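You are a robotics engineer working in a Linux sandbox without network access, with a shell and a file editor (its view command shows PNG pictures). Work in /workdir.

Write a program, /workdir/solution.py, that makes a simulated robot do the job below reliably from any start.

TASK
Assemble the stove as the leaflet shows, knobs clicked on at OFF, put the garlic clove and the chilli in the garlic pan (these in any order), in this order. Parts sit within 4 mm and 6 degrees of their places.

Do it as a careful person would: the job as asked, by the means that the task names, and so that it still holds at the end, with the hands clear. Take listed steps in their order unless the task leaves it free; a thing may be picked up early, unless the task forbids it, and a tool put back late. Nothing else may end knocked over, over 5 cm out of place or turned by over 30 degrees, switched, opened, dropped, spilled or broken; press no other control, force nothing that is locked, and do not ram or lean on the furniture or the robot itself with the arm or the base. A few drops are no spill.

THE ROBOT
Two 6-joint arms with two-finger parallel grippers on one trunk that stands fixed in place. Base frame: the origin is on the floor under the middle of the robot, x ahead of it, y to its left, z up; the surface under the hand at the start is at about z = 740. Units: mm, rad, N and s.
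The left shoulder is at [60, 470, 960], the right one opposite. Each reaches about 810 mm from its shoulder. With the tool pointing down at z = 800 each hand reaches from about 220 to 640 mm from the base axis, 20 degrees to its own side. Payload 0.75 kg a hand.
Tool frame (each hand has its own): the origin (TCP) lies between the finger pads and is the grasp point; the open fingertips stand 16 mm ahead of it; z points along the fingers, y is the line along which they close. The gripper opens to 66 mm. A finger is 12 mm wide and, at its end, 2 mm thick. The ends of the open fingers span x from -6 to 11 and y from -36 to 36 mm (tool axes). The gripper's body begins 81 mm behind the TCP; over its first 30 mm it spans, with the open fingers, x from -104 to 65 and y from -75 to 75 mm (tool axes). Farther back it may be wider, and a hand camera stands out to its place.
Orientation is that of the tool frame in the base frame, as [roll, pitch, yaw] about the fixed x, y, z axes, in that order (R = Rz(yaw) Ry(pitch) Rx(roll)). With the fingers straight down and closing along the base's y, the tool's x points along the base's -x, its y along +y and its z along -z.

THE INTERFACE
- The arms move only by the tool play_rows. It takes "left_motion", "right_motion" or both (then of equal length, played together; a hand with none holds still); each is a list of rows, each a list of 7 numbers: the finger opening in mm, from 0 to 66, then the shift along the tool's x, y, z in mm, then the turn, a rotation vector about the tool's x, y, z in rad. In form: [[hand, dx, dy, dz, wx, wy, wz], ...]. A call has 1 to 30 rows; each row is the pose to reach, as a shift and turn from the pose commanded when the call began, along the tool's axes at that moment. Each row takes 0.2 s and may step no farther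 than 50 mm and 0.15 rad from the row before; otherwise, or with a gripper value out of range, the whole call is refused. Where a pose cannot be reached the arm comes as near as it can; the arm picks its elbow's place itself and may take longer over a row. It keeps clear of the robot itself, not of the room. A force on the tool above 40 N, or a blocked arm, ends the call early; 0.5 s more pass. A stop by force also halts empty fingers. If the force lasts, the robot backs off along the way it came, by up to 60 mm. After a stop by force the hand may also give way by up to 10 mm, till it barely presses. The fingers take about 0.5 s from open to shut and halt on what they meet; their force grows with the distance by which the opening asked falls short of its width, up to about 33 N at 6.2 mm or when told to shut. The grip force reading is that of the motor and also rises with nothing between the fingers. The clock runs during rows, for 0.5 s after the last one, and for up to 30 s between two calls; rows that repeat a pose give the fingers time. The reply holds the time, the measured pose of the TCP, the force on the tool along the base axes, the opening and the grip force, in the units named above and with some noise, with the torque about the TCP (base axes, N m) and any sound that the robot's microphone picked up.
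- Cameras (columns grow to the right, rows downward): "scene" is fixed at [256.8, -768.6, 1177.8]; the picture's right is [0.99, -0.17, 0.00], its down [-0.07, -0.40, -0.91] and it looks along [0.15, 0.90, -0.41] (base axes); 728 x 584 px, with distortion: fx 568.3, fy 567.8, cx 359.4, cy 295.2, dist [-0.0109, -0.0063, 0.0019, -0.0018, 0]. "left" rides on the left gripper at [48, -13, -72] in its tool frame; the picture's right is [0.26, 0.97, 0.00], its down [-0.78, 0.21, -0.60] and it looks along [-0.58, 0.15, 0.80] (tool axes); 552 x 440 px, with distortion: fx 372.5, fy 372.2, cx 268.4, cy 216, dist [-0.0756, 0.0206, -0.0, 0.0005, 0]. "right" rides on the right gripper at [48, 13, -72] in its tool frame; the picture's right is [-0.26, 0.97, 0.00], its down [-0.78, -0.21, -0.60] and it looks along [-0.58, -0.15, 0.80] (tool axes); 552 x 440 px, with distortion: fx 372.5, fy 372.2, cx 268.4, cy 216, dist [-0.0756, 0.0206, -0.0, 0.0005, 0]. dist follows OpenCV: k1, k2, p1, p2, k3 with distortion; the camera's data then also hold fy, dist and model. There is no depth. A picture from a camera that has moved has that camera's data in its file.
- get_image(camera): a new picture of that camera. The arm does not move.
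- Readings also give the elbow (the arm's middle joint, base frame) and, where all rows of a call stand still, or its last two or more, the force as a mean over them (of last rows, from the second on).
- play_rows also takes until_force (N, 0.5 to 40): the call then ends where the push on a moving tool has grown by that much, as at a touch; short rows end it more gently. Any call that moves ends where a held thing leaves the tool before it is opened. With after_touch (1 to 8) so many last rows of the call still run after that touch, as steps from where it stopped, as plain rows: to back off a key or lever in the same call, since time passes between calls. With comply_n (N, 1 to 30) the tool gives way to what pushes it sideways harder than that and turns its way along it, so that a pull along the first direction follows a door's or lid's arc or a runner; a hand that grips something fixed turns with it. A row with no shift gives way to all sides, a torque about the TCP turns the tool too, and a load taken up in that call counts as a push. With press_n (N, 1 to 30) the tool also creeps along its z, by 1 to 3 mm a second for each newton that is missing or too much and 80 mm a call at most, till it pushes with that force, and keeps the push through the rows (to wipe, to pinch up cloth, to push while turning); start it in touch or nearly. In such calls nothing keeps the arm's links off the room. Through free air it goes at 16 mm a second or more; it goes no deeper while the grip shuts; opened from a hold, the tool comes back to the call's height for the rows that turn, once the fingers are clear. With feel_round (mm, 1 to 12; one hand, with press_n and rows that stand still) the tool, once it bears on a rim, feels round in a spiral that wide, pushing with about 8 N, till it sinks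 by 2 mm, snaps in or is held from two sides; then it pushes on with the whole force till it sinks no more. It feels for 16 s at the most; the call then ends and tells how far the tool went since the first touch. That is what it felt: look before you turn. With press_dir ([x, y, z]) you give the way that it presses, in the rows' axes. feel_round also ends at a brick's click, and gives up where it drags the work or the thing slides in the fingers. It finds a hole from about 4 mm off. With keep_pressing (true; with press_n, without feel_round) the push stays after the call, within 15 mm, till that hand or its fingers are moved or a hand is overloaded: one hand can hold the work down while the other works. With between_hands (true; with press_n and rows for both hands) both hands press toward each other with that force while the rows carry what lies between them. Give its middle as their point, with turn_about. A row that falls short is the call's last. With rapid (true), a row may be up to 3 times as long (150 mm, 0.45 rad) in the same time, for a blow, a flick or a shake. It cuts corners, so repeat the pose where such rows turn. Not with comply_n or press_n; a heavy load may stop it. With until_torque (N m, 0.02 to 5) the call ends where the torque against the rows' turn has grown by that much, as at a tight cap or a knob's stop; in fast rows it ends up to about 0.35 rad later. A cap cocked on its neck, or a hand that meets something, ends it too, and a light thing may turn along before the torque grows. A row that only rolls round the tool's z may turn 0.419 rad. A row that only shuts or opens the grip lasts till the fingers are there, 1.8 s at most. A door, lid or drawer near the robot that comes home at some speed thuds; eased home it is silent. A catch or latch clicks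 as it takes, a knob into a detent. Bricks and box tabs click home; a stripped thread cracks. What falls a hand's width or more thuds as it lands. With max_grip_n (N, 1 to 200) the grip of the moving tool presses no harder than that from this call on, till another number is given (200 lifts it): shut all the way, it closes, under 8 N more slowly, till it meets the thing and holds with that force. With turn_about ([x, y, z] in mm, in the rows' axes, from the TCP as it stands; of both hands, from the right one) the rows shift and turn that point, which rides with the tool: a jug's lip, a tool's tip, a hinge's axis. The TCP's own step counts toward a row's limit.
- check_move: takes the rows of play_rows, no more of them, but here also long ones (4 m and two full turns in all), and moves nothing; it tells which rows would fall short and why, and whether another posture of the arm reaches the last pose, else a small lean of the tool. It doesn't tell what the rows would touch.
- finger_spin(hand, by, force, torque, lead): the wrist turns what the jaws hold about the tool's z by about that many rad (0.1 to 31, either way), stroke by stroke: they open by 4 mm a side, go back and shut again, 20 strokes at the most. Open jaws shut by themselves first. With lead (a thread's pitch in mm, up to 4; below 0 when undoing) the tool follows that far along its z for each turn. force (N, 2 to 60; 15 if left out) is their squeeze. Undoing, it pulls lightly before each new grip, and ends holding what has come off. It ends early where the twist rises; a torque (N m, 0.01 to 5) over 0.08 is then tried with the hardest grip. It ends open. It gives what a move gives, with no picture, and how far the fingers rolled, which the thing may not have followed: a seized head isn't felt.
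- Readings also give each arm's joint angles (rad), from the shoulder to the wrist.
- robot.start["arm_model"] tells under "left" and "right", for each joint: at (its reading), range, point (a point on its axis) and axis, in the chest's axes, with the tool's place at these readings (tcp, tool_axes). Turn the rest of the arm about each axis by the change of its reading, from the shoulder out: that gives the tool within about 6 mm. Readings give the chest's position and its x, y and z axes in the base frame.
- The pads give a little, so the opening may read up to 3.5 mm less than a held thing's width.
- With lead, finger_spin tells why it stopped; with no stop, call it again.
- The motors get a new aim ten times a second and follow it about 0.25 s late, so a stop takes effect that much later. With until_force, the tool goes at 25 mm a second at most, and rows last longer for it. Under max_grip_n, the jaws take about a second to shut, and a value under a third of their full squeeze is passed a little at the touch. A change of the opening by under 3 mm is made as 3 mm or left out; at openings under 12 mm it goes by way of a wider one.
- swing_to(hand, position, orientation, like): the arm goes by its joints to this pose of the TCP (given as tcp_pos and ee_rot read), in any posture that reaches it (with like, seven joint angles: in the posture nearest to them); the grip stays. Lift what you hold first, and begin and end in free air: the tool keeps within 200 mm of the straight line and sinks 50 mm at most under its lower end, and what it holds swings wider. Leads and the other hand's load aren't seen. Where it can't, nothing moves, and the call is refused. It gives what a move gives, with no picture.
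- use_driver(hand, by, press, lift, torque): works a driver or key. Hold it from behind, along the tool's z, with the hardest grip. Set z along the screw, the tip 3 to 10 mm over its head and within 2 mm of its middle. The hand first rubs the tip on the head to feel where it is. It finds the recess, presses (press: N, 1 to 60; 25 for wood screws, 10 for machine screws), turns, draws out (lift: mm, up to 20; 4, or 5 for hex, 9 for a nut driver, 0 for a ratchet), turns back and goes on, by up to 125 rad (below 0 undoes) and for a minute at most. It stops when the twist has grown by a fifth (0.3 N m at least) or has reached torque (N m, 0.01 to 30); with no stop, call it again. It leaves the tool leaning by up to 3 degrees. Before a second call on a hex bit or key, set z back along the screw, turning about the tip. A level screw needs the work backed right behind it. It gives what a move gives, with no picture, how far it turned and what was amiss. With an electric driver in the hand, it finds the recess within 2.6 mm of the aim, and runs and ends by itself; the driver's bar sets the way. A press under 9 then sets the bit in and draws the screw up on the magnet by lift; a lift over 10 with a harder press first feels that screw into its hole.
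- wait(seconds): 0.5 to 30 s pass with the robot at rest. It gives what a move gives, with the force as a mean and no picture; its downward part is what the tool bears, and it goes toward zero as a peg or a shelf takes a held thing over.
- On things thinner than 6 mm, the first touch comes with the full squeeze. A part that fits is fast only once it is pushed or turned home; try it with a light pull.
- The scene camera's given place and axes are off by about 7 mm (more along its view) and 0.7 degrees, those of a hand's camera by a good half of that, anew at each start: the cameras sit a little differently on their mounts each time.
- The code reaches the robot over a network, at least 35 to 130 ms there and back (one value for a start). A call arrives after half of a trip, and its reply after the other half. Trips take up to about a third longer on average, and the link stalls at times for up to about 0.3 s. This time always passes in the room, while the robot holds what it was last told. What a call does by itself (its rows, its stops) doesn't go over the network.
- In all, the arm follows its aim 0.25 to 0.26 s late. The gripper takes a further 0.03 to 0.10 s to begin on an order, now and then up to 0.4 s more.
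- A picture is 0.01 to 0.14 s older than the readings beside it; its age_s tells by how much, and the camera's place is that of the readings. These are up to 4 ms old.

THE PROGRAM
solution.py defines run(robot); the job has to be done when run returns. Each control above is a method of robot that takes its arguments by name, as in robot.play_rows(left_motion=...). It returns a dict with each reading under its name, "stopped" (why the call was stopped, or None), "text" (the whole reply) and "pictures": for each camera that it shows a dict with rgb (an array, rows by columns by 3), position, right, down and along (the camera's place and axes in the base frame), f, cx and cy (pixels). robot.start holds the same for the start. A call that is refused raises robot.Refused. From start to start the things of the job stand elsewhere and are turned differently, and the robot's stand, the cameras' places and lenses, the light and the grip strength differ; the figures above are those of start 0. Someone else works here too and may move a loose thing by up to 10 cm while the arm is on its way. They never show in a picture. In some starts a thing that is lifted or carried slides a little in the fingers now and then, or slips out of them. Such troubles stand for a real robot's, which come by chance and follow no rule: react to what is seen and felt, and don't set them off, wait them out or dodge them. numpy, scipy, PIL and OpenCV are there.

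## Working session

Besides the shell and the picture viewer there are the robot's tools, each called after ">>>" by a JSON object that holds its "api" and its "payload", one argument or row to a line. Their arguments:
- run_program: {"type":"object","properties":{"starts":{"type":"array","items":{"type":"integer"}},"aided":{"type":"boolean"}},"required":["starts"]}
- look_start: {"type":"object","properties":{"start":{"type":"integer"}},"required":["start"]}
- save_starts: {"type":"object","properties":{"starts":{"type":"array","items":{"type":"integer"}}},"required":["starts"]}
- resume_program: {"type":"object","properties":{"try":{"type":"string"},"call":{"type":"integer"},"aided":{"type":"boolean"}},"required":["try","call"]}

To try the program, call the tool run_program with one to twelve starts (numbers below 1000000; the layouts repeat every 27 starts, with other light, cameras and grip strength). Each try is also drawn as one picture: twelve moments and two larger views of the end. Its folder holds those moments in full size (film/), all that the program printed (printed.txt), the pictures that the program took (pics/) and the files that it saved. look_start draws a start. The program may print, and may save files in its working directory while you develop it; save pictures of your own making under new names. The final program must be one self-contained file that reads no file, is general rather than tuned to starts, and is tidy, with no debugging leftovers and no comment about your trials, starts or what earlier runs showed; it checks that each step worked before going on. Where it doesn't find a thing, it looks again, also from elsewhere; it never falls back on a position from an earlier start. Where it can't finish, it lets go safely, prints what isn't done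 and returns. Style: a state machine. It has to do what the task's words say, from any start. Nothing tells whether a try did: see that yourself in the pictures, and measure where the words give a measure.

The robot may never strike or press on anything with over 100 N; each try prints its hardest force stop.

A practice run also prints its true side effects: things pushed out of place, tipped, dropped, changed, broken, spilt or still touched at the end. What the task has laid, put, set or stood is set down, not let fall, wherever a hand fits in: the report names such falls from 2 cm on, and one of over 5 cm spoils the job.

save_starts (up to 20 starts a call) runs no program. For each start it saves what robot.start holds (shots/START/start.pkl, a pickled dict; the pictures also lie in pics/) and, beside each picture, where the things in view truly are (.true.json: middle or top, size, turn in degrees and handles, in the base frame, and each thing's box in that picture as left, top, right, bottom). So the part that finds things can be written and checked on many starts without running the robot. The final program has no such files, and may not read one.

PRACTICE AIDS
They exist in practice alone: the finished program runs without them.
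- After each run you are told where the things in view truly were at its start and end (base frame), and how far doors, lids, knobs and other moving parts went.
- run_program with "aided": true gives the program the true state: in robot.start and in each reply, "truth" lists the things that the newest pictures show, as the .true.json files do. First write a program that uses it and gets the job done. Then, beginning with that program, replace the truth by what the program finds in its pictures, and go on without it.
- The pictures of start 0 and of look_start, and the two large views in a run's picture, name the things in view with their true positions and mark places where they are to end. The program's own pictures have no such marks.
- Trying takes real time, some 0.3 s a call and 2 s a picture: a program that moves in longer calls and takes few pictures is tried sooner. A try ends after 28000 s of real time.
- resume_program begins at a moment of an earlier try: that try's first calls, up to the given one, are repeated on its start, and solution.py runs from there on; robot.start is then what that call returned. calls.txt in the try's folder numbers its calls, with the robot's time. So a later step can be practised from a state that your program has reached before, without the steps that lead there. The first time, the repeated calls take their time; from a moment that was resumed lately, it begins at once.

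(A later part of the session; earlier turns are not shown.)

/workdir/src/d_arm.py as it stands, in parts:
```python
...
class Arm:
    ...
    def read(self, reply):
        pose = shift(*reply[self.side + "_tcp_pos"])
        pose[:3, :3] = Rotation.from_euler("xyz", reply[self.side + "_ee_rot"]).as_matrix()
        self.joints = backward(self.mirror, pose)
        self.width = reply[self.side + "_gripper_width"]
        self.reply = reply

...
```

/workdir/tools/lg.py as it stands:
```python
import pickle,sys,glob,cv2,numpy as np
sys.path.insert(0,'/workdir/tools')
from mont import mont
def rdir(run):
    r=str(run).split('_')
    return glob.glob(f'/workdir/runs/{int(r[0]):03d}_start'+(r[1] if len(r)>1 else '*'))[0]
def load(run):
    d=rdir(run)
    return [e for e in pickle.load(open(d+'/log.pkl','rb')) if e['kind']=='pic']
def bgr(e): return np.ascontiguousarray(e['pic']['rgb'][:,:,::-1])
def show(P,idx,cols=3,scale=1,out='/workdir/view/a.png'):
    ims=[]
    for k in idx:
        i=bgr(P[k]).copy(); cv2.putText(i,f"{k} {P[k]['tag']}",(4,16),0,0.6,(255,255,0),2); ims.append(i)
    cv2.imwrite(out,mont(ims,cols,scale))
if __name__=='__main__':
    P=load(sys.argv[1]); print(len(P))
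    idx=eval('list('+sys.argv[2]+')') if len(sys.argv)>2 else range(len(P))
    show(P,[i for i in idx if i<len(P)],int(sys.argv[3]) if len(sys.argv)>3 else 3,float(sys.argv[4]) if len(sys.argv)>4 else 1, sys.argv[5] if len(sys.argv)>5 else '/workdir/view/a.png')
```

```bash
cd /workdir && cat src/c_stove.py src/d_arm.py
```

```text
# ---------------------------------------------------------------- the stove body and the hand

TABLE_Z, TRAY_Z, TOP_Z = 740.0, 744.0, 810.0
HALF_DEPTH, HALF_WIDTH = 140.0, 240.0
BURNER_X, SPINDLE_X, SIDE_Y = 35.0, -104.0, 130.0
LARGE, SMALL = 1, -1


def strokes(lines, y=0.0):
    """Both edges of the printed strokes along these lines."""
    middle = joined(path(line, TOP_Z, step=2.0) for line in lines).at(shift(y=y))
    left = 0.55 * np.cross([0, 0, 1], middle.directions)
    return joined(Edges(middle.points + kind * left, middle.directions, kind, (0, 0, 1)) for kind in (LIGHT, DARK))


def oval(x, y, height, width):
    return [(x + height * np.cos(a), y + width * np.sin(a)) for a in np.linspace(0, 2 * np.pi, 13)]


DIAL_LETTERS = [oval(-74.6, 6.6, 3.0, 2.9), [(-78, 1.2), (-71.6, 1.2), (-71.6, -3.4)],
                [(-78, -4.9), (-71.6, -4.9), (-71.6, -9.6)], [(-107.5, 35.3), (-99.3, 35.3)],
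                [(-107.5, 30.0), (-99.3, 30.0)], [(-107.5, 26.2), (-99.3, 26.2)], [(-103.5, 34), (-103.5, 31.3)],
                [(-127.3, 5.7), (-133.4, 5.7), (-133.4, 1.3)], oval(-130.7, -3.1, 2.9, 2.7)]
NAME_LETTERS = [[(-99.8, 90.0), (-106.6, 90.0), (-106.6, 85.0)], [(-107, 83.5), (-100, 80.6), (-107, 77.7)],
                [(-107, 75.0), (-100.3, 75.0), (-100.3, 71.0)],
                [(-106.6, 53), (-106.6, 58.1), (-100.3, 58.1), (-100.3, 53)],
                [(-107, -177.4), (-100, -177.4)], [(-107, -183.6), (-100, -183.6)],
                [(-107, -186.4), (-100, -189.4), (-107, -192.5)], [(-99.8, -195.2), (-106.8, -195.2), (-106.8, -200)],
                [(-99.8, -202.0), (-106.8, -202.0), (-106.8, -207)]]
LETTERING = strokes(DIAL_LETTERS, SIDE_Y) + strokes(DIAL_LETTERS, -SIDE_Y) + strokes(NAME_LETTERS)


def rectangle(half_x, half_y):
    return [(half_x, half_y), (-half_x, half_y), (-half_x, -half_y), (half_x, -half_y)]


def circle(radius, z, count=16):
    return ring(radius, z, count=count).points


WELL = path(circle(67.3, TOP_Z), kind=DARK, step=6.5, closed=True)
STOVE = (path(rectangle(HALF_DEPTH, HALF_WIDTH), TOP_Z, LIGHT, step=6.0, closed=True)
         + WELL.at(shift(BURNER_X, SIDE_Y)) + WELL.at(shift(BURNER_X, -SIDE_Y)))

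OPEN = 66.0
PADS_X, TIPS_Z = 3.0, 16.5
MOUNTS = {"left": from_vector(np.array([48.5, -12.65, -72.95, -0.5439, -0.4186, 1.2643])),
          "right": from_vector(np.array([48.4, 12.65, -72.25, -0.4483, -0.5823, 1.7593]))}
FINGER_OUTLINE = np.array([(13.3, 11.8, -6.4), (8.7, 1.2, 16.8), (-1.5, 0.9, 16.1), (-15.1, 4.5, -23.4)])
FINGER_HULL = np.r_[FINGER_OUTLINE, [(20, 28, -40), (20, 5, -40), (-22, 6, -42), (-22, 30, -42), (30, 7, -62),
                                     (30, 28, -62), (-27, 9, -75), (-27, 28, -75)]]


def finger_pair(points, opening):
    return [(points + [0, opening / 2, 0]) * [1, side, 1] for side in (1, -1)]


def finger_edges(opening):
    return joined(path(outline, kind=kind, step=1.6, face=(0.5, 0, -1))
                  for outline, kind in zip(finger_pair(FINGER_OUTLINE, opening), (DARK, LIGHT)))


# ---------------------------------------------------------------- one arm: its calibration, moves and camera

class Calibration:
    """Where an arm's tool and camera truly are for given joint readings, in the stove's frame."""

    SPREAD = np.r_[0.01, 0.03, 0.03, 0.06, 0.06, 0.06,            # offsets of the joints
                   1e-6, 0.001, 0.002, 0.015, 0.015, 1e-6,        # their give under load
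                   30, 30, 4, 0.004, 0.004, 0.1,                  # the arm's foot
                   3.5, 2.5, 4, 0.005, 0.005, 0.005]              # the camera's mount
    JITTER = np.r_[0.3, 0.3, 0.3, 0.002, 0.002, 0.002]

    def __init__(self, side):
        self.side, self.mirror = side, 1 if side == "right" else -1
        self.origin = np.eye(4)
        self.finger_match = None
        self.adopt(np.zeros(len(self.SPREAD)))

    def adopt(self, errors):
        self.errors = errors
        self.offsets, self.give, foot, mount = errors.reshape(4, 6)
        pivot = shift(*shoulder(self.mirror))
        self.foot = self.origin @ pivot @ from_vector(foot) @ inverse(pivot)
        self.mount = MOUNTS[self.side] @ from_vector(mount)

    def tool(self, joints):
        return self.foot @ forward(self.mirror, joints + self.offsets + self.give * loads(joints))

    def joints(self, tool):
        true = backward(self.mirror, inverse(self.foot) @ tool)
        return true - self.offsets - self.give * loads(true - self.offsets)

    def solve(self, sightings):
        """Fits all errors to the fingers as seen and to (joints, match) pairs that locate the camera."""
        def weight(match, floor):
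            spread = np.linalg.inv(match.information / 4 + 1e-6 * np.eye(6)) + np.diag(floor ** 2)
            return np.linalg.cholesky(np.linalg.inv(spread)).T

        weights = [weight(match, self.JITTER) for _, match in sightings]
        finger_weight = weight(self.finger_match, self.JITTER / 3)

        def misses(scaled):
            self.adopt(scaled * self.SPREAD)
            rows = [scaled, finger_weight @ to_vector(inverse(self.finger_match.pose) @ self.mount)]
            for (joints, match), weights_here in zip(sightings, weights):
                miss = weights_here @ to_vector(inverse(match.pose) @ self.tool(joints) @ self.mount)
                rows.append(miss / (1 + miss @ miss / 25) ** 0.4)
            return np.concatenate(rows)

        self.adopt(least_squares(misses, self.errors / self.SPREAD, method="lm").x * self.SPREAD)


class Arm:
    """Moves the tool through true poses, allowing for the sag and the friction of the joints."""

    SAG = np.array([0, 2.3, 3.0, 0, 10, 0]) * 1e-3

    def __init__(self, robot, side):
        self.robot, self.side = robot, side
        self.calibration = Calibration(side)
        self.mirror = self.calibration.mirror
        self.drift = np.eye(4)
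        self.extra_sag = np.zeros(6)
        self.friction = np.array([4, 11, 10, 3, 3, 4]) * 1e-3
        self.opening = OPEN
        self.read(robot.start)
        self.command, self.in_step = self.joints - self.sag(self.joints), False

    def read(self, reply):
        pose = shift(*reply[self.side + "_tcp_pos"])
        pose[:3, :3] = Rotation.from_euler("xyz", reply[self.side + "_ee_rot"]).as_matrix()
        self.joints = backward(self.mirror, pose)
        self.width = reply[self.side + "_gripper_width"]
        self.reply = reply

    @property
    def pose(self):
        return self.drift @ self.calibration.tool(self.joints)

    @property
    def shoulder(self):
        return apply(self.calibration.foot, shoulder(self.mirror))

    def joints_for(self, pose):
        return self.calibration.joints(inverse(self.drift) @ pose)

    def reaches(self, pose):
        return within_limits(self.joints_for(pose))

    def sag(self, joints):
        return self.SAG * loads(joints) + self.extra_sag

    def play(self, commands, **options):
        """Plays joint commands as rows; tells whether all of them were played."""
        steps, last = [], self.command
        for command in commands:
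            step = to_vector(inverse(forward(self.mirror, last)) @ forward(self.mirror, command))
            count = int(max(np.linalg.norm(step[:3]) / 42, np.linalg.norm(step[3:]) / 0.13)) + 1
            steps += list(np.linspace(last, command, count + 1)[1:])
            last = command
        for first in range(0, len(steps), 30):
            chunk = steps[first:first + 30]
            origin = inverse(forward(self.mirror, self.command))
            rows = [[self.opening] + to_vector(origin @ forward(self.mirror, step)).tolist() for step in chunk]
            self.read(self.robot.play_rows(**{self.side + "_motion": rows}, **options))
            self.command = chunk[-1]
            if self.reply["stopped"] or "press_n" in options:
                self.command, self.in_step = self.joints - self.sag(self.joints), False
                return not self.reply["stopped"]
        return True

    def synchronise(self):
        """Makes the commanded pose known again, by a swing to where the arm already is."""
        if not self.in_step:
            command = self.joints - self.sag(self.joints)
            pose = forward(self.mirror, command)
            try:
                self.read(self.robot.swing_to(hand=self.side, position=pose[:3, 3].tolist(),
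                                              orientation=Rotation.from_matrix(pose[:3, :3]).as_euler("xyz").tolist()))
            except self.robot.Refused:
                return
            self.command, self.in_step = command, not self.reply["stopped"]

    def follow(self, poses, free=True, **options):
        """One row for each pose; in free air the sag and friction that show at the end are learnt."""
        resting, ways, commands = self.joints, np.zeros(6), []
        for pose in poses:
            joints = self.joints_for(pose)
            moving = np.abs(joints - resting) > 0.0015
            ways, resting = np.where(moving, np.sign(joints - resting), ways), np.where(moving, joints, resting)
            commands.append(resting - self.sag(resting) + ways * self.friction)
        done = self.play(commands + commands[-1:], **options)
        if done and free:
            surprise = np.clip(self.joints - resting, -0.02, 0.02) * np.abs(ways)
            self.extra_sag += 0.4 * surprise
            self.friction = np.clip(self.friction - 0.12 * surprise * ways, 0.001, 0.02)
        return done

    def line(self, start, end, step=30.0):
        change = to_vector(inverse(start) @ end)
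        count = int(max(np.linalg.norm(change[:3]) / step, np.linalg.norm(change[3:]) / (step * 0.004))) + 1
        return [blend(start, end, (k + 1) / count) for k in range(count)]

    def move(self, pose, step=30.0, free=True, **options):
        return self.follow(self.line(self.pose, pose, step), free, **options)

    def settle(self, pose, tolerance=0.8, point=(0, 0, TIPS_Z), tries=5):
        """Moves till this point of the tool lies within the tolerance of where the pose has it."""
        for _ in range(tries):
            if np.linalg.norm(apply(self.pose, point) - apply(pose, point)) < tolerance:
                break
            if not self.move(pose, 15.0):
                return False
        return True

    def grip(self, opening, force=200.0):
        """Opens or shuts the fingers with the arm at rest."""
        self.opening = float(opening)
        return self.play([self.joints - self.sag(self.joints)] * 5, max_grip_n=force)

    def picture(self):
        """A new picture, with the joint readings that belong to it."""
        picture = self.robot.get_image(camera=self.side)["pictures"][self.side]
        tool = given_pose(picture) @ inverse(self.given_mount)
        self.joints = backward(self.mirror, tool)
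        return picture

    @property
    def given_mount(self):
        start = self.robot.start
        tool = shift(*start[self.side + "_tcp_pos"])
        tool[:3, :3] = Rotation.from_euler("xyz", start[self.side + "_ee_rot"]).as_matrix()
        return inverse(tool) @ given_pose(start["pictures"][self.side])

    def view(self, picture, joints):
        tool = self.drift @ self.calibration.tool(joints)
        return View(picture, tool @ self.calibration.mount).without(
            apply(tool, hull) for hull in finger_pair(FINGER_HULL, self.width))


def given_pose(picture):
    pose = shift(*picture["position"])
    axes = np.array([picture["right"], picture["down"], picture["along"]]).T
    pose[:3, :3] = Rotation.from_matrix(axes).as_matrix()
    return pose
```

```bash
cd /workdir && cat src/e_parts.py src/f_scene.py src/g_setup.py
```

```text
# ---------------------------------------------------------------- the kinds of parts

class Solid:
    """An upright block with rounded corners, or a ring if it is hollow, in its owner's frame."""

    def __init__(self, top, radius=0.0, half=(0, 0), at=(0, 0), hollow=-np.inf):
        self.top, self.radius, self.half, self.at, self.hollow = top, radius, np.array(half), np.array(at), hollow

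    def distance(self, points):
        plan = points[:, :2] - self.at
        beyond = np.abs(plan) - self.half
        aside = np.linalg.norm(np.maximum(beyond, 0), axis=1) + np.minimum(beyond.max(1), 0) - self.radius
        return np.maximum(np.maximum(aside, self.hollow - np.linalg.norm(plan, axis=1)), points[:, 2] - self.top)

    def corners(self):
        plan = circle(self.radius, 0, 12) + np.sign(circle(1, 0, 12).round(3)) * np.r_[self.half, 0] + np.r_[self.at, 0]
        return np.r_[plan, plan + [0, 0, self.top]]


def pinch(point, past, tilt=0.0, slope=0.0):
    """Tool pose that pinches across y at a point, with the fingertips that far past it.

    The fingers lean by tilt about the line of closing, and that line rises toward -y by slope.
    """
    return shift(*point) @ turn(x=-slope) @ turn(y=tilt) @ DOWN @ shift(-PADS_X, 0, past - TIPS_Z)


def pinches(point, lowest, headings, tilts):
    """Level pinches round a point whose fingertips reach down to the height lowest."""
    return [shift(*point) @ turn(z=way) @ pinch((0, 0, 0), (point[2] - lowest - 5 * abs(np.sin(tilt))) / np.cos(tilt), tilt)
            for way in headings for tilt in tilts]


def rim_pinches(radius, height, past, slope, bearings, tilts):
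    """Pinches on a sloping wall, with the hand either way round."""
    return [turn(z=bearing - np.pi / 2) @ pinch((0, radius, height), past, tilt, slope)
            @ shift(PADS_X) @ turn(z=flip) @ shift(-PADS_X)
            for bearing in bearings for tilt in tilts for flip in (0, np.pi)]


ROUND = np.arange(24) * np.pi / 12
BOTH_WAYS = (0, np.pi)
TILTS = (0, -0.15, 0.15, -0.3, 0.3, -0.45, -0.58)


class Kind:
    """What a sort of part looks like, the room that it takes and how it is held."""

    def __init__(self, name, edges, solids, grasps, width, gape, period=0.0, colour=None, force=200.0):
        self.name, self.edges, self.solids, self.grasps = name, edges, solids, grasps
        self.width, self.gape, self.period, self.colour, self.force = width, gape, period, colour, force
        self.corners = np.concatenate([solid.corners() for solid in solids])
        self.radius = np.linalg.norm(self.corners[:, :2], axis=1).max()
        self.height = self.corners[:, 2].max()

    def refine(self, view, pose, spread, reaches=(8, 5, 3, 2)):
        spread = np.array(spread, float)
        if not self.period:
            spread[5] = 1e-4
        return view.fit(self.edges, pose, spread, reaches)

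    def candidates(self, view, centre, radius):
        """Matches of this kind standing about centre, the best first."""
        cell = float(np.clip(self.radius / 18, 1.3, 3.0))
        yaws = np.arange(0, self.period, min(0.2, 2.2 * cell / self.radius)) if self.period else [0.0]
        edges = self.edges[::max(1, len(self.edges.points) // 90) | 1]
        matches = [self.refine(view, pose, (5, 5, 2, 0.015, 0.015, 0.15))
                   for pose in view.search(edges, centre, radius, yaws, cell, 4, 0.5)]
        return sorted(matches, key=lambda match: -match.found)


def head(name, crown, spigot, bore):
    edges = (ring(bore, 43.5, DARK, count=20) + ring(spigot - 1.4, 43.5, count=36) + ring(crown, 36.6)
             + ring(spigot, 37, outward=1, up=0, count=36) + ring(crown, 25.5, outward=1, up=-0.2))
    return Kind(name, edges, [Solid(43.5, crown)], pinches((0, 0, 31), 22, ROUND, TILTS), 2 * crown, OPEN)


def cap(name, radius, groove=None):
    edges = (ring(radius - 0.3, 6.5, outward=-1, up=-0.1, count=64) + ring(radius, 0.3, outward=1, up=0.1, count=64)
             + ring(radius - 0.2, 6.5, count=32))
    return Kind(name, edges, [Solid(11, radius)], pinches((0, 0, 3.5), 0.5, ROUND, TILTS), 2 * radius, OPEN)


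def support_edges():
    arms = []
    for k in range(8):
        inner, outer = (51, 126) if k % 2 else (34.4, 90)
        lines = [path([(inner, 1.8), (inner, -1.8)], 33.6, DARK, face=(1, 0, 0.3))]
        for side in (1, -1):
            lines += [path([(inner + 1, 1.8 * side), (outer - 8, 1.8 * side)], 33.6, side, 5.5, (0, -side, 0.3)),
                      path([(inner + 1, 1.8 * side), (outer - 14, 1.8 * side)], 24.1, side, 5.5, (0, side, 0)),
                      path([(inner + 1, 1.8 * side), (outer - 8, 1.8 * side)], 31, side, 14)[:0]]
            if k % 2 == 0:
                lines.append(rod((88.3, 8 * side, 3), (88.3, 80 * side, 3), 2.7, DARK, 8))
        arms.append(joined(lines).at(turn(z=k * np.pi / 4)))
    return joined(arms)


SPOON_SIDE = [(-108, 6.5), (-100, 7.5), (20, 7.5), (30, 8), (40, 11), (50, 15), (60, 18.5), (70, 21), (80, 22), (90, 21),
              (100, 17), (106, 11), (110, 0)]

BOWL = Kind("drip bowl", ring(75.7, 25.5, count=72) + ring(33, 2, count=36) + ring(51, 2, count=48)
            + ring(75.7, 17.5, outward=1, up=-0.1, count=48), [Solid(27, 76, hollow=55)],
            rim_pinches(73.2, 19.8, 8, 0.75, ROUND, (0, -0.3, 0.3)), 6, 24)
LARGE_HEAD, SMALL_HEAD = head("large burner head", 28, 21.3, 8.1), head("small burner head", 22, 15.5, 6.6)
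LARGE_CAP, SMALL_CAP = cap("large burner cap", 29), cap("small burner cap", 23)
SUPPORT = Kind("pan support", support_edges(), [Solid(34, half=(91, 91))],
               [turn(z=way) @ grasp for way in ROUND[::6] for grasp in pinches((43, 0, 29), 20, BOTH_WAYS, TILTS)],
               4, 28, np.pi / 2)
KNOB = Kind("stove knob", ring(19, 0.5, DARK, outward=1, up=0.45, count=40) + ring(18.5, 3, DARK, count=20)
            + path([(16, 1.4), (3.5, 1.4), (3.5, -1.4), (16, -1.4)], 25, LIGHT, 1.5, closed=True),
            [Solid(25, 19)], pinches((0, 0, 17), 8.5, BOTH_WAYS, TILTS), 11, 30, 2 * np.pi)
SPOON = Kind("stirring spoon", path(SPOON_SIDE + [(x, -y) for x, y in SPOON_SIDE[-2::-1]], 6, closed=True, step=5),
             [Solid(11, 7.5, (102, 0)), Solid(11, 22, (8, 0), (80, 0))],
             [grasp for x in (15, -60) for grasp in pinches((x, 0, 5), -0.5, BOTH_WAYS, TILTS)], 15, 32, 2 * np.pi)
PAN = Kind("garlic pan", ring(86.3, 36.6, count=72) + ring(80.6, 36.3, count=60) + ring(63.2, 3, outward=-1, up=0.8, count=36)
           + joined(path([(98, 9.5 * side, 45), (205, 8 * side, 59)], step=6) for side in (1, -1)),
           [Solid(38, 87, hollow=66), Solid(60, 10, (62, 0), (145, 0))],
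           rim_pinches(78.5, 26, 12, 0.5, ROUND[2:-1], (0, -0.25, 0.25, -0.5, 0.5)), 5, 26, 2 * np.pi)


# ---------------------------------------------------------------- what stands where, and ways round it

def box_points(xs, ys, zs):
    return np.array(list(itertools.product(xs, ys, zs)), float)


HAND_BODY = np.r_[box_points((-30, 0, 33), np.linspace(-78, 78, 9), (-76, -105)),
                  box_points((47, 68), (-28, 0, 28), (-70, -97)),
                  box_points((-112, -85, -55), (-30, 0, 30), (-95, -140)),
                  box_points((-35, 35), (-35, 35), (-140, -180, -220))]
FINGER_BODY = np.array([(-2, 1, 16), (8, 1, 16), (3, 3, 16), (-8, 2, 0), (12, 2, 0), (3, 10, 0), (-15, 3, -20),
                        (16, 3, -20), (3, 19, -20), (-24, 4, -42), (28, 4, -42), (-20, 27, -42), (26, 27, -42)], float)


class Thing:
    """A part that has been seen."""

    def __init__(self, kind, pose, merit=1.0):
        self.kind, self.pose, self.merit = kind, pose, merit


class Scene:
    """The things seen so far, in the stove's frame."""

    FIXTURES = [Solid(TABLE_Z + 3, 5000), Solid(TOP_Z, half=(HALF_DEPTH, HALF_WIDTH)),
                Solid(TOP_Z + 11, 3, at=(SPINDLE_X, SIDE_Y)), Solid(TOP_Z + 11, 3, at=(SPINDLE_X, -SIDE_Y))]

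    def __init__(self):
        self.things = []

    def distance(self, points, but=None):
        """How far each point is from all that is known but one thing."""
        distances = [solid.distance(points) for solid in self.FIXTURES]
        for thing in self.things:
            if thing is not but:
                local = apply(inverse(thing.pose), points)
                distances += [solid.distance(local) for solid in thing.kind.solids]
        return np.min(distances, axis=0)

    def room(self, tools, opening, but=None, load=None):
        """The least room round the hand at these poses, and round the points of a load given in its frame."""
        def least(points, skipped):
            return self.distance(np.concatenate([apply(tool, points) for tool in tools]), skipped).min()

        fingers = np.concatenate(finger_pair(FINGER_BODY, opening))
        if load is not None:
            return min(least(np.r_[HAND_BODY, fingers, load], but), np.inf)
        return min(least(HAND_BODY, None), least(fingers, but) + 8)


def aimed(arm, target, distance, swing, pitch, row=-0.2):
    """Tool pose that shows the target from that far off, at that height in the picture."""
    toward = np.asarray(target) - arm.shoulder
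    tool = turn(z=np.arctan2(toward[1], toward[0]) + swing) @ turn(y=-pitch) @ DOWN
    return moved(tool, target - apply(tool @ arm.calibration.mount, distance * unit(np.array([0, row, 1]))))


def viewpoint(arm, scene, target, distance, swing=0.0, pitch=-0.35):
    """The free and reachable pose for a look at the target that comes nearest to this swing and pitch."""
    choices = itertools.product((0, -0.4, 0.4, -0.8, 0.8), np.arange(-0.6, 0.95, 0.1), (1, 1.2, 1.45, 1.75, 0.85))
    for more, tilt, scale in sorted(choices, key=lambda c: abs(c[0]) + 1.5 * abs(c[1] - pitch) + 2 * abs(c[2] - 1)):
        pose = aimed(arm, target, distance * scale, swing + more, tilt)
        if arm.reaches(pose) and pose[2, 3] > TABLE_Z + 85 and scene.room([pose], OPEN, load=np.zeros((0, 3))) > 30:
            return pose
    return None


def route(arm, scene, goal, but=None, load=np.zeros((0, 3))):
    """Poses that lead to the goal: up as far as need be, across by the joints, and down."""
    start = arm.pose
    opening = max(arm.width, arm.opening)
    wanted = min(22.0, scene.room([start], opening, but, load) - 1, scene.room([goal], opening, but, load) - 1)
    low = min(start[2, 3], goal[2, 3])
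    for height in low + np.arange(0, 260, 15):
        ends = [moved(pose, (0, 0, max(0.0, height - pose[2, 3]))) for pose in (start, goal)]
        first, last = (np.clip(arm.joints_for(pose), JOINT_LOW, JOINT_HIGH) for pose in ends)
        count = int(np.max(np.abs(last - first) / [0.07, 0.08, 0.1, 0.12, 0.12, 0.13])) + 2
        across = [arm.drift @ arm.calibration.tool(joints) for joints in np.linspace(first, last, count)]
        if scene.room(across, opening, but, load) >= wanted:
            break
    return arm.line(start, across[0], 25)[:-1] + across + arm.line(across[-1], goal, 20)


# ---------------------------------------------------------------- finding the stove and calibrating the arms on it

def match_fingers(pictures, side):
    """The camera's pose in the tool frame, from the outline of the open fingers in several pictures."""
    brightest = dict(pictures[0], rgb=np.max([picture["rgb"] for picture in pictures], axis=0))
    return View(brightest, MOUNTS[side]).locate(finger_edges(OPEN), (3.5, 2.5, 4, 0.004, 0.004, 0.004), (35, 25, 16, 8, 4, 2))


def locate_roughly(view, stove):
    """Locates the camera in the stove's frame, given a rough pose of the stove."""
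    view = copy.copy(view)
    view.pose = inverse(stove) @ view.pose
    return view.locate(STOVE, (20, 20, 15, 0.08, 0.08, 0.08), (30, 20, 12, 6, 3, 2))


def evidence(match):
    return match.seen * (match.found - 0.5)


def find_stove(views):
    """The stove's pose that the views agree on best, or None."""
    best, least = None, 0.2
    for view in views:
        eye, along = view.pose[:3, 3], view.pose[:3, 2]
        middle = eye + along * (TOP_Z - eye[2]) / along[2]
        for stove in view.search(STOVE[::2], (middle[0], middle[1], 0), 330, np.arange(-0.4, 0.41, 0.1), 7, 6, 0.15):
            total = sum(max(0, evidence(locate_roughly(other, stove))) for other in views)
            if total > least:
                best, least = stove, total
    return best


def sight_stove(view, trusted):
    """Locates the camera by the bare stove, or gives None; unless its pose is trusted, the stove is sought."""
    if trusted:
        match = view.locate(STOVE, (5, 5, 5, 0.02, 0.02, 0.02), (12, 6, 3, 2))
    else:
        stoves = [np.eye(4)] + view.search(STOVE[::2], (0, 0, 0), 70, (-0.08, 0, 0.08), 6, 3, 0.1)
        match = max((locate_roughly(view, stove) for stove in stoves), key=evidence)
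    return match if match.seen > 0.1 and match.found > 0.7 else None


def calibrate(arm, shots):
    """Fits the arm's calibration to (picture, joints) pairs; tells how many of them show the stove."""
    arm.calibration.finger_match = match_fingers([picture for picture, _ in shots], arm.side)
    for trusted in (False, True):
        matches = [(joints, sight_stove(arm.view(picture, joints), trusted)) for picture, joints in shots]
        sightings = [(joints, match) for joints, match in matches if match]
        arm.calibration.solve(sightings)
    return len(sightings)


CALIBRATION_VIEWS = {
    "left": [((35, -130), 260, 0.7, -0.2), ((-60, -130), 230, -0.5, -0.5), ((20, -130), 230, 0.0, 0.35),
             ((0, 0), 300, -1.2, -0.1), ((35, 130), 250, 1.2, -0.3), ((35, 130), 250, -0.3, 0.4),
             ((-40, 130), 280, 0.0, -0.6)],
    "right": [((-40, -170), 330, 0.0, 0.1), ((-100, -190), 230, 0.5, 0.3), ((20, -170), 300, -0.6, 0.4),
              ((-90, -200), 220, -0.3, 0.6), ((0, -160), 350, 0.9, 0.2), ((-120, -220), 260, 0.0, -0.2),
              ((35, -150), 300, 0.2, 0.75)]}
```

```bash
cd /workdir && cat dev/log.py dev/survey.py tools/core.py tools/rl.py tools/t4.py tools/lay.py; ls runs; ls runs/008_start0 runs/008_start0/pics; head -40 runs/008_start0/calls.txt
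```

```text
# ================= development harness
import pickle, time, traceback
np.set_printoptions(precision=1, suppress=True, linewidth=200)
LOG = []; OUT = open("out.txt", "w")
def note(*a): print(*a, file=OUT, flush=True)
class Proxy:
    def __init__(s, robot): s.r = robot; s.start = robot.start; s.Refused = robot.Refused; s.n = 0; s.truth = robot.start.get("truth"); s.clock = 0
    def __getattr__(s, name):
        def call(**kw):
            s.n += 1
            o = getattr(s.r, name)(**kw); s.truth = o.get("truth") or s.truth; s.clock = o.get("clock", s.clock)
            LOG.append(dict(t="call", n=s.n, name=name, kw=kw, o={k: v for k, v in o.items() if k != "pictures"}))
            for p in o.get("pictures", {}).values(): p["n"] = s.n
            if o.get("stopped") or "press_n" in kw or "sound" in o.get("text", ""):
                note("  #%d" % s.n, name, "STOP" if o.get("stopped") else "", o.get("stopped"), [l for l in o["text"].split("\n") if not l.startswith(("left", "right", "chest", "clock", "truth"))])
            return o
        return call
_view = Arm.view
def _logged_view(self, picture, joints):
    v = _view(self, picture, joints); v.n = picture.get("n", 0)
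    LOG.append(dict(t="view", n=v.n, side=self.side, pose=v.pose, mount=self.calibration.mount, width=self.width, joints=joints, foot=self.calibration.foot))
    return v
Arm.view = _logged_view
def dev(main, robot):
    global ROBOT
    ROBOT = Proxy(robot); t0 = time.process_time()
    try: main(ROBOT)
    except Exception: note(traceback.format_exc()); print("CRASH", traceback.format_exc()[-300:])
    finally: note("cpu", round(time.process_time() - t0)); pickle.dump(LOG, open("log.pkl", "wb"))
def survey_main(robot):
    scene = Scene(); arms = {s: Arm(robot, s) for s in ("left", "right")}; L, R = arms["left"], arms["right"]
    first = {s: [(robot.start["pictures"][s], a.joints)] for s, a in arms.items()}
    for a in arms.values(): a.synchronise()
    R.move(shift(330, -300, 1000) @ DOWN)
    for y in (150, 330):
        L.move(aimed(L, np.array([400, y, TOP_Z]), 320, 0.4, -0.2)); p = L.picture(); first["left"].append((p, L.joints))
    stove = find_stove([L.view(*s) for s in first["left"]]); note("stove", to_vector(stove))
    for a in arms.values():
        a.calibration.origin = inverse(stove); a.calibration.adopt(a.calibration.errors)
    for s, a in arms.items():
        shots = first[s]
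        for (x, y), d, sw, pt in CALIBRATION_VIEWS[s]:
            pose = viewpoint(a, scene, np.array([x, y, TOP_Z]), d, sw, pt)
            if pose is None: note("no view"); continue
            a.follow(route(a, scene, pose)); p = a.picture(); shots.append((p, a.joints))
        n = calibrate(a, shots); c = a.calibration
        note(s, n, len(shots), "off", c.offsets * 1e3, "give", c.give * 1e3, "foot", c.errors[12:15], c.errors[15:18] * 1e3, "mount", c.errors[18:21], c.errors[21:] * 1e3, "stove", inverse(c.foot)[:3, 3], np.degrees(-heading(c.foot)))
        for sh in shots: a.view(*sh)
        if s == "left":
            R.calibration.origin = c.foot; R.calibration.adopt(R.calibration.errors)
            L.follow(route(L, scene, c.foot @ shift(330, 450, 960) @ DOWN))
    for a, pts in ((R, [(330, -80), (330, -270), (480, -270), (480, -80), (630, -80), (630, -270)]), (L, [(380, 620), (580, 620), (690, 400), (690, 220)])):
        for x, y in pts:
            pose = viewpoint(a, scene, apply(a.calibration.foot, (x, y, TRAY_Z)), 280)
            if pose is None: note("no view"); continue
            a.follow(route(a, scene, pose)); p = a.picture(); a.view(p, a.joints); LOG[-1]["tag"] = "survey"
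        if a is R: R.follow(route(R, scene, R.calibration.foot @ shift(330, -350, 960) @ DOWN))
    for x, y, w in ((-100, -50, 0.0), (-100, 60, 0.5)):
        T = shift(x, y, TOP_Z + 40) @ turn(z=w) @ DOWN
        L.follow(route(L, scene, T)); L.settle(T); v = L.view(L.picture(), L.joints)
        m = v.locate(STOVE + LETTERING, (1.5, 1.5, 1.5, .01, .01, .01), (6, 3, 2)); d = to_vector(inverse(v.pose) @ m.pose); note("drift", d[:3], d[3:] * 1e3, m.seen, m.found)
        for h in (26, 22, 19, 16, 13, 10, 7, 4):
            G = shift(x, y, TOP_Z + h) @ turn(z=w) @ DOWN; L.move(G, 4, free=h > 20); note(h, L.pose[:3, 3] - [x, y, TOP_Z], L.reply["left_contact_force"])
        L.move(T)
def run(robot): dev(survey_main, robot)
import glob,pickle,sys
for _f in sorted(glob.glob('/workdir/src/[a-y]_*.py')): exec(compile(open(_f).read(),_f,'exec'))
np.set_printoptions(precision=2, suppress=True, linewidth=200)
sys.path.insert(0,'/workdir/tools')
from mont import mont
def given(pic):
    T=shift(*pic['position']); T[:3,:3]=Rotation.from_matrix(np.array([pic['right'],pic['down'],pic['along']]).T).as_matrix(); return T
def camT(c):
    T=shift(*c.p); T[:3,:3]=c.R; return T
def overlay(v,edges,T,size=None,pad=10,reach=2,flip=True):
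    E=edges.at(T).seen_from(v.pose[:3,3]); px,n,seen,found=v.trace(E,reach); uv=v.project(E.points); good=found&(np.linalg.norm(px-uv,axis=1)<1.2)
    im=v.rgb[...,::-1].astype(np.uint8).copy(); im[v.clear<0.5]=im[v.clear<0.5]//2+np.uint8([50,0,0]); lo=np.zeros(2); k=1
    if size and seen.any():
        lo=uv[seen].min(0)-pad; k=size/(uv[seen].max(0)+pad-lo).max()
        im=cv2.warpAffine(im,np.array([[k,0,-lo[0]*k],[0,k,-lo[1]*k]]),(size,size),flags=cv2.INTER_CUBIC)
    for p,g in zip((uv[seen]-lo)*k,good[seen]): cv2.circle(im,tuple(p.round().astype(int).tolist()),1,(0,255,0) if g else (255,0,255),-1)
    return np.ascontiguousarray(im[::-1,::-1]) if flip else im
from core import *
import json
from lg import rdir
class Run:
    def __init__(s,name):
        s.dir=rdir(name); s.log=pickle.load(open(s.dir+'/log.pkl','rb')); s.start=int(s.dir.split('start')[1])
        s.calls={e['n']:e for e in s.log if e['t']=='call'}
        s.views={}
        for e in s.log:
            if e['t']=='view': s.views[(e['n'],e['side'])]=e
        from lay import truth
        s.t0=truth(s.start%27); b=s.t0['table stove body'][0]; s.S=upright(b[0],b[1],0,np.radians(b[3]+90))
    def pic(s,n,side):
        f=f'{s.dir}/pics/{n:03d}_{side}'; p=json.load(open(f+'.json')); p['rgb']=cv2.imread(f+'.png')[...,::-1].copy(); return p
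    def view(s,n,side=None):
        side=side or s.calls[n]['kw']['camera']; e=s.views[(n,side)]; tool=e['pose']@inverse(e['mount'])
        v=View(s.pic(n,side),e['pose']).without(apply(tool,h) for h in finger_pair(FINGER_HULL,e['width'])); v.tool=tool; v.e=e; v.n=n; return v
    def truth(s,n=None):
        out=[]
        for t in s.calls[n]['o'].get('truth',[]):
            if 'centre' in t: out.append((t['name'],apply(inverse(s.S),t['centre']),np.radians(t['yaw'])-heading(s.S),t))
        return out
def label(im,t):
    im=np.ascontiguousarray(im); cv2.putText(im,str(t),(4,14),0,0.5,(0,0,0),3); cv2.putText(im,str(t),(4,14),0,0.5,(255,255,0),1); return im
from rl import *
ims=[]
for name in ('8_0','8_23'):
    r=Run(name); ks=sorted(r.views)
    for n,side in ks[-2:]:
        v=r.view(n,side); m=v.locate(STOVE+LETTERING,(1.5,1.5,1.5,.01,.01,.01),(6,3,2)); v.pose=m.pose; ims.append(label(overlay(v,STOVE+LETTERING,np.eye(4)),n))
    for n,side in ks:
        if n==0 or r.views[(n,side)].get('tag'): continue
        v=r.view(n,side); m=v.locate(STOVE,(5,5,5,.02,.02,.02),(12,6,3,2)); tool=m.pose@inverse(v.e['mount']); d=to_vector(inverse(v.tool)@tool)
        print(n,side,'%.2f %.2f'%(m.seen,m.found),(tool[:3,3]-v.tool[:3,3]).round(1),(d[3:]*1e3).round(0),np.sqrt(np.diag(np.linalg.inv(m.information+1e-6*np.eye(6))))[:3].round(2))
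cv2.imwrite('/workdir/view/a.png',mont(ims,2,1.4))
from core import *
import json
def truth(st):
    out={}
    for f in glob.glob(f'/workdir/shots/{st}/pics/*.true.json'):
        for t in json.load(open(f))['things']:
            c=t.get('centre',t.get('top')); l=out.setdefault(t['name'],[])
            if not any(np.allclose(c,o[:3],atol=3) for o in l): l.append(np.r_[c,t['yaw']])
    return out
if __name__=='__main__':
  SL,SR=np.array([60,470]),np.array([60,-470]); d=lambda p,s:int(np.linalg.norm(p[:2]-s))
  for st in range(27):
    t=truth(st); s=t['table stove body'][0]; S=upright(s[0],s[1],810,np.radians(s[3]+90))
    g=lambda n:[(int(p[0]),int(p[1])) for p in t.get(n,[])]
    print(st,s[[0,1]].astype(int),int(s[3]+90),'R>well',d(apply(S,[35,-130,0]),SR),'R>panel',d(apply(S,[-105,-200,0]),SR),'L>panel',d(apply(S,[-105,-200,0]),SL),'L>well',d(apply(S,[35,-130,0]),SL),'Lh',g('large burner head'),'Sh',g('small burner head'),[d(p,SR) for p in t.get('small burner head',[])],'pan',g('pan'),[int(p[3]) for p in t.get('pan',[])],[d(p,SL) for p in t.get('pan',[])],'sup',[d(p,SL) for p in t.get('pan support',[])],'bowl',[d(p,SR) for p in t.get('drip bowl',[])])
003_start0
004_start0
005_start0
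005_start1
005_start18
005_start23
006_start0
007_start0
007_start1
008_start0
008_start18
008_start23
008_start24
runs/008_start0:
calls.txt
film
film.png
log.pkl
out.txt
pics
printed.txt
solution.py

runs/008_start0/pics:
000_left.json
000_left.png
000_right.json
000_right.png
000_scene.json
000_scene.png
006_left.json
006_left.png
008_left.json
008_left.png
011_left.json
011_left.png
013_left.json
013_left.png
016_left.json
016_left.png
019_left.json
019_left.png
023_left.json
023_left.png
026_left.json
026_left.png
028_left.json
028_left.png
032_right.json
032_right.png
035_right.json
035_right.png
037_right.json
037_right.png
040_right.json
040_right.png
042_right.json
042_right.png
045_right.json
045_right.png
047_right.json
047_right.png
050_right.json
050_right.png
052_right.json
052_right.png
055_right.json
055_right.png
057_right.json
057_right.png
059_right.json
059_right.png
062_right.json
062_right.png
066_left.json
066_left.png
069_left.json
069_left.png
071_left.json
071_left.png
073_left.json
073_left.png
081_left.json
081_left.png
096_left.json
096_left.png
1 1.3 s swing_to
2 2.1 s swing_to
3 4.2 s play_rows
4 5.8 s play_rows
5 5.9 s get_image
6 8.0 s play_rows
7 8.1 s get_image
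8 14.1 s play_rows
9 14.2 s get_image
10 19.1 s play_rows
11 19.2 s get_image
12 23.1 s play_rows
13 23.2 s get_image
14 26.6 s play_rows
15 26.8 s get_image
16 33.4 s play_rows
17 35.9 s play_rows
18 36.0 s get_image
19 40.1 s play_rows
20 40.2 s get_image
21 43.6 s play_rows
22 43.8 s get_image
23 50.9 s play_rows
24 54.9 s play_rows
25 55.1 s get_image
26 57.9 s play_rows
27 58.1 s get_image
28 61.9 s play_rows
29 62.0 s get_image
30 65.3 s play_rows
31 65.4 s get_image
32 70.1 s play_rows
33 70.2 s get_image
34 73.4 s play_rows
35 73.6 s get_image
36 78.2 s play_rows
37 78.3 s get_image
38 85.7 s play_rows
39 85.8 s get_image
40 88.7 s play_rows
```

View /workdir/start0/pics/000_scene.png

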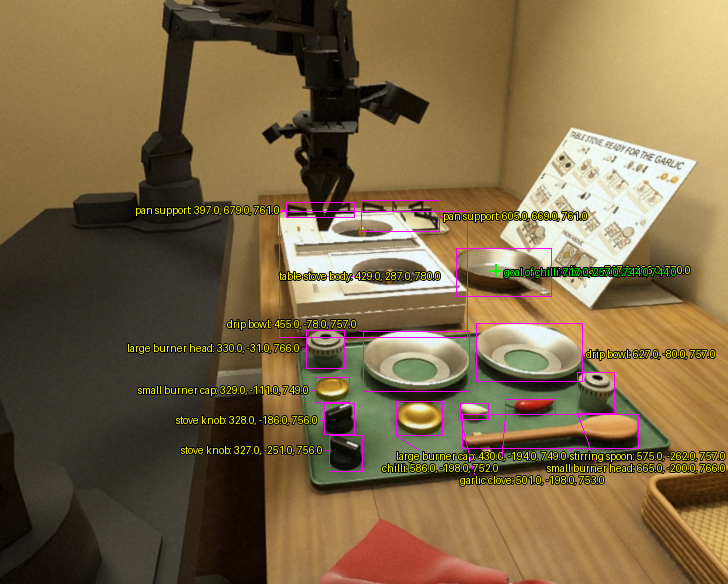

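```bash
cd /workdir/tools && python3 - <<'E'
s=open('rl.py').read()
s=s.replace("""        f=f'{s.dir}/pics/{n:03d}_{side}'; p=""","""        if n==0: f=f'{s.dir}/pics/000_{side}'
        else:
            fs=sorted((x for x in glob.glob(s.dir+'/pics/*.png') if not x.split('/')[-1].startswith('000_')),key=lambda x:int(x.split('/')[-1].split('_')[0])); ns=[k for k in sorted(s.calls) if s.calls[k]['name']=='get_image']
            f=fs[ns.index(n)][:-4]; assert f.endswith(side)
        p=""")
open('rl.py','w').write(s)
E
python3 t4.py; cat ../runs/008_start0/out.txt; cat ../runs/008_start0/printed.txt | head -30
```

```text
5 left 0.48 0.98 [0.4 0.7 0.5] [4. 2. 3.] [1.21 1.03 0.23]
7 left 0.46 0.98 [ 0.   1.3 -0.1] [3. 1. 1.] [0.87 1.   0.25]
9 left 0.32 0.90 [ 0.5 -0.3  0.5] [-1.  3. -4.] [0.95 1.52 0.31]
11 left 0.27 0.94 [ 1.1 -0.9  0.2] [1. 5. 6.] [1.05 1.39 0.33]
13 left 0.31 0.94 [0.8 0.2 0.3] [5. 1. 4.] [0.82 0.54 0.33]
15 left 0.53 0.96 [-1.4 -2.5  0.6] [-2.  4.  2.] [0.77 0.5  0.23]
18 left 0.40 0.94 [-3.1  1.2  1.1] [ 8. -1.  0.] [0.73 0.72 0.29]
20 left 0.33 0.95 [ 0.6 -0.8  1.4] [ 0.  6. -5.] [0.89 0.59 0.26]
22 left 0.37 0.95 [ 0.5 -0.3 -0.7] [-3.  0. -4.] [1.23 1.   0.31]
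25 right 0.74 0.98 [ 0.1  0.1 -0.7] [-1. -3.  0.] [0.45 0.9  0.37]
27 right 0.73 0.95 [-0.8 -0.2  0.1] [ 7.  2. -2.] [0.38 0.44 0.42]
29 right 0.41 0.99 [ 1.3 -0.4  0.1] [-1.  2. -0.] [0.75 0.88 0.53]
31 right 0.64 0.74 [-1.9 -2.3  4.3] [-6. 12.  5.] [0.6  0.72 0.93]
33 right 0.90 1.00 [-1.5  0.3 -0.7] [ 3. -1.  1.] [0.59 0.33 0.25]
35 right 0.65 0.98 [-0.5 -0.2 -0.2] [-1. -1.  1.] [0.35 0.92 0.78]
37 right 0.69 0.78 [ 2.8  0.2 -0.7] [-8.  1. -7.] [0.79 0.45 0.42]
65 left 0.21 0.75 [-0.4  2.2  3.2] [-4. 18.  0.] [0.75 0.79 0.53]
78 left 0.29 0.79 [-1.9  3.5  1. ] [5. 2. 1.] [0.49 0.48 0.35]
5 left 0.41 0.97 [0.2 0.3 0.3] [3. 0. 0.] [1.41 1.47 0.78]
7 left 0.48 0.97 [-0.7  0.8 -0.3] [ 2. -3.  1.] [0.99 0.97 0.35]
9 left 0.34 0.92 [-0.4 -0.2  0.2] [ 0. -0. -1.] [1.04 1.1  0.29]
11 left 0.28 0.92 [ 1.  -0.   0.9] [3. 2. 7.] [0.95 1.65 0.45]
13 left 0.30 0.97 [1.1 1.3 0.6] [8. 3. 6.] [0.82 0.52 0.41]
15 left 0.55 0.95 [-1.4 -1.5 -0.2] [-5.  0.  0.] [0.73 0.52 0.22]
18 left 0.38 0.88 [-1.5  0.1  0.1] [ 1. -1. -1.] [0.75 0.72 0.21]
20 left 0.35 0.92 [ 0.8 -0.9  0.9] [-3.  5. -4.] [0.97 0.61 0.32]
22 left 0.44 0.88 [-0.3 -0.   0.1] [-1. -2. -1.] [1.07 0.85 0.22]
25 right 0.73 1.00 [-0.1  0.  -0.9] [ 2. -4. -1.] [0.44 0.84 0.35]
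27 right 0.80 0.92 [-0.9  0.3 -0.7] [ 5.  1. -1.] [0.39 0.37 0.29]
29 right 0.40 0.79 [ 1.1 -1.8  0.8] [-4.  6.  2.] [0.76 0.71 0.48]
31 right 0.58 0.74 [-1.7 -1.5  3.6] [-8. 10.  1.] [0.48 0.71 0.78]
33 right 0.86 0.99 [-1.1  0.6 -0.5] [ 6. -1. -1.] [0.59 0.43 0.24]
35 right 0.77 0.97 [-0.2  0.2 -1.1] [ 0. -2.  1.] [0.34 0.69 0.62]
37 right 0.68 0.68 [ 4.2  0.5 -0.7] [-10.  -2.  -8.] [0.71 0.37 0.36]
62 left 0.18 0.57 [1.6 0.5 1.1] [-7. 14. -8.] [1.62 1.23 0.62]
78 left 0.27 0.75 [-1.6  2.   0.7] [5. 2. 1.] [0.52 0.46 0.37]
stove [444.6 280.1   0.    0.    0.    0. ]
left 10 10 off [  0.1   4.2 -14.5  20.9  36.    9.5] give [-0.   0.2  1.2 14.6 -4.2  0. ] foot [24.4 -1.2 -2.1] [-3.8  4.4 -6.2] mount [ 0.1 -1.3 -1. ] [-3.2  1.   4.7] stove [425.6 287.2   3. ] 0.3557414625327753
right 7 8 off [ -0.1  -1.2  -9.2  24.9 -35.7  -0.6] give [  0.   -0.    0.5 -21.3   4.7  -0. ] foot [-19.4  -1.8  -1.6] [ -0.1   2.  -13.7] mount [-1.1  2.8  6.1] [-1.8 -3.8  9.2] stove [436.4 294.4   5.5] 1.1398947648558484
drift [ 0.1  0.4 -0.4] [ 3.3 10.4  1.8] 0.1742857142857143 0.5491803278688525
26 [ 0.3  0.4 25.2] [0.6, -0.4, 2.5]
22 [-0.3  0.9 20.4] [-1.3, 1.9, 0.6]
19 [-0.   0.4 18.4] [-0.4, 0.4, 2.6]
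16 [ 0.7 -0.5 16.3] [0.7, 0.1, 1.4]
13 [ 0.8 -0.5 14.7] [-0.5, 0.6, 7.9]
10 [ 0.9 -0.5 14.6] [-1.0, 1.8, 16.4]
7 [ 1.  -0.5 14.5] [-3.3, 3.2, 23.9]
4 [ 1.  -0.5 14.5] [-4.7, 4.3, 29.8]
drift [-0.8 -1.5 -0.7] [-5.8 11.  -8.7] 0.3142857142857143 0.44545454545454544
26 [ 0.6 -0.4 25.5] [0.6, 0.7, 1.6]
22 [ 0.3 -0.9 22.3] [0.5, 0.1, 2.3]
19 [ 0.6 -1.  22. ] [-3.9, 1.6, 14.2]
16 [ 0.9 -1.2 21.7] [-6.7, 3.3, 24.1]
13 [ 1.3 -1.2 21.4] [-8.6, 4.8, 31.3]
  #84 play_rows STOP stopped in row 4 (left hand): the force on the tool passed its limit at 45 N (the readings are from after the stop); the commanded pose is now the measured one ['stops so far: 1, the hardest at 45 N', 'stopped in row 4 (left hand): the force on the tool passed its limit at 45 N (the readings are from after the stop); the commanded pose is now the measured one']
10 [ 1.  -1.  21.7] [-2.4, 2.2, 5.9]
  #85 play_rows STOP stopped in row 5 (left hand): the force on the tool passed its limit at 52 N (the readings are from after the stop); the commanded pose is now the measured one ['stops so far: 2, the hardest at 52 N', 'stopped in row 5 (left hand): the force on the tool passed its limit at 52 N (the readings are from after the stop); the commanded pose is now the measured one']
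7 [ 1.9 -1.5 21.4] [-4.5, 1.2, 7.6]
  #86 play_rows STOP stopped in row 5 (left hand): the force on the tool passed its limit at 47 N (the readings are from after the stop); the commanded pose is now the measured one ['stops so far: 3, the hardest at 52 N', 'stopped in row 5 (left hand): the force on the tool passed its limit at 47 N (the readings are from after the stop); the commanded pose is now the measured one']
4 [ 3.  -2.3 21.4] [1.0, 0.6, 0.8]
cpu 11
```

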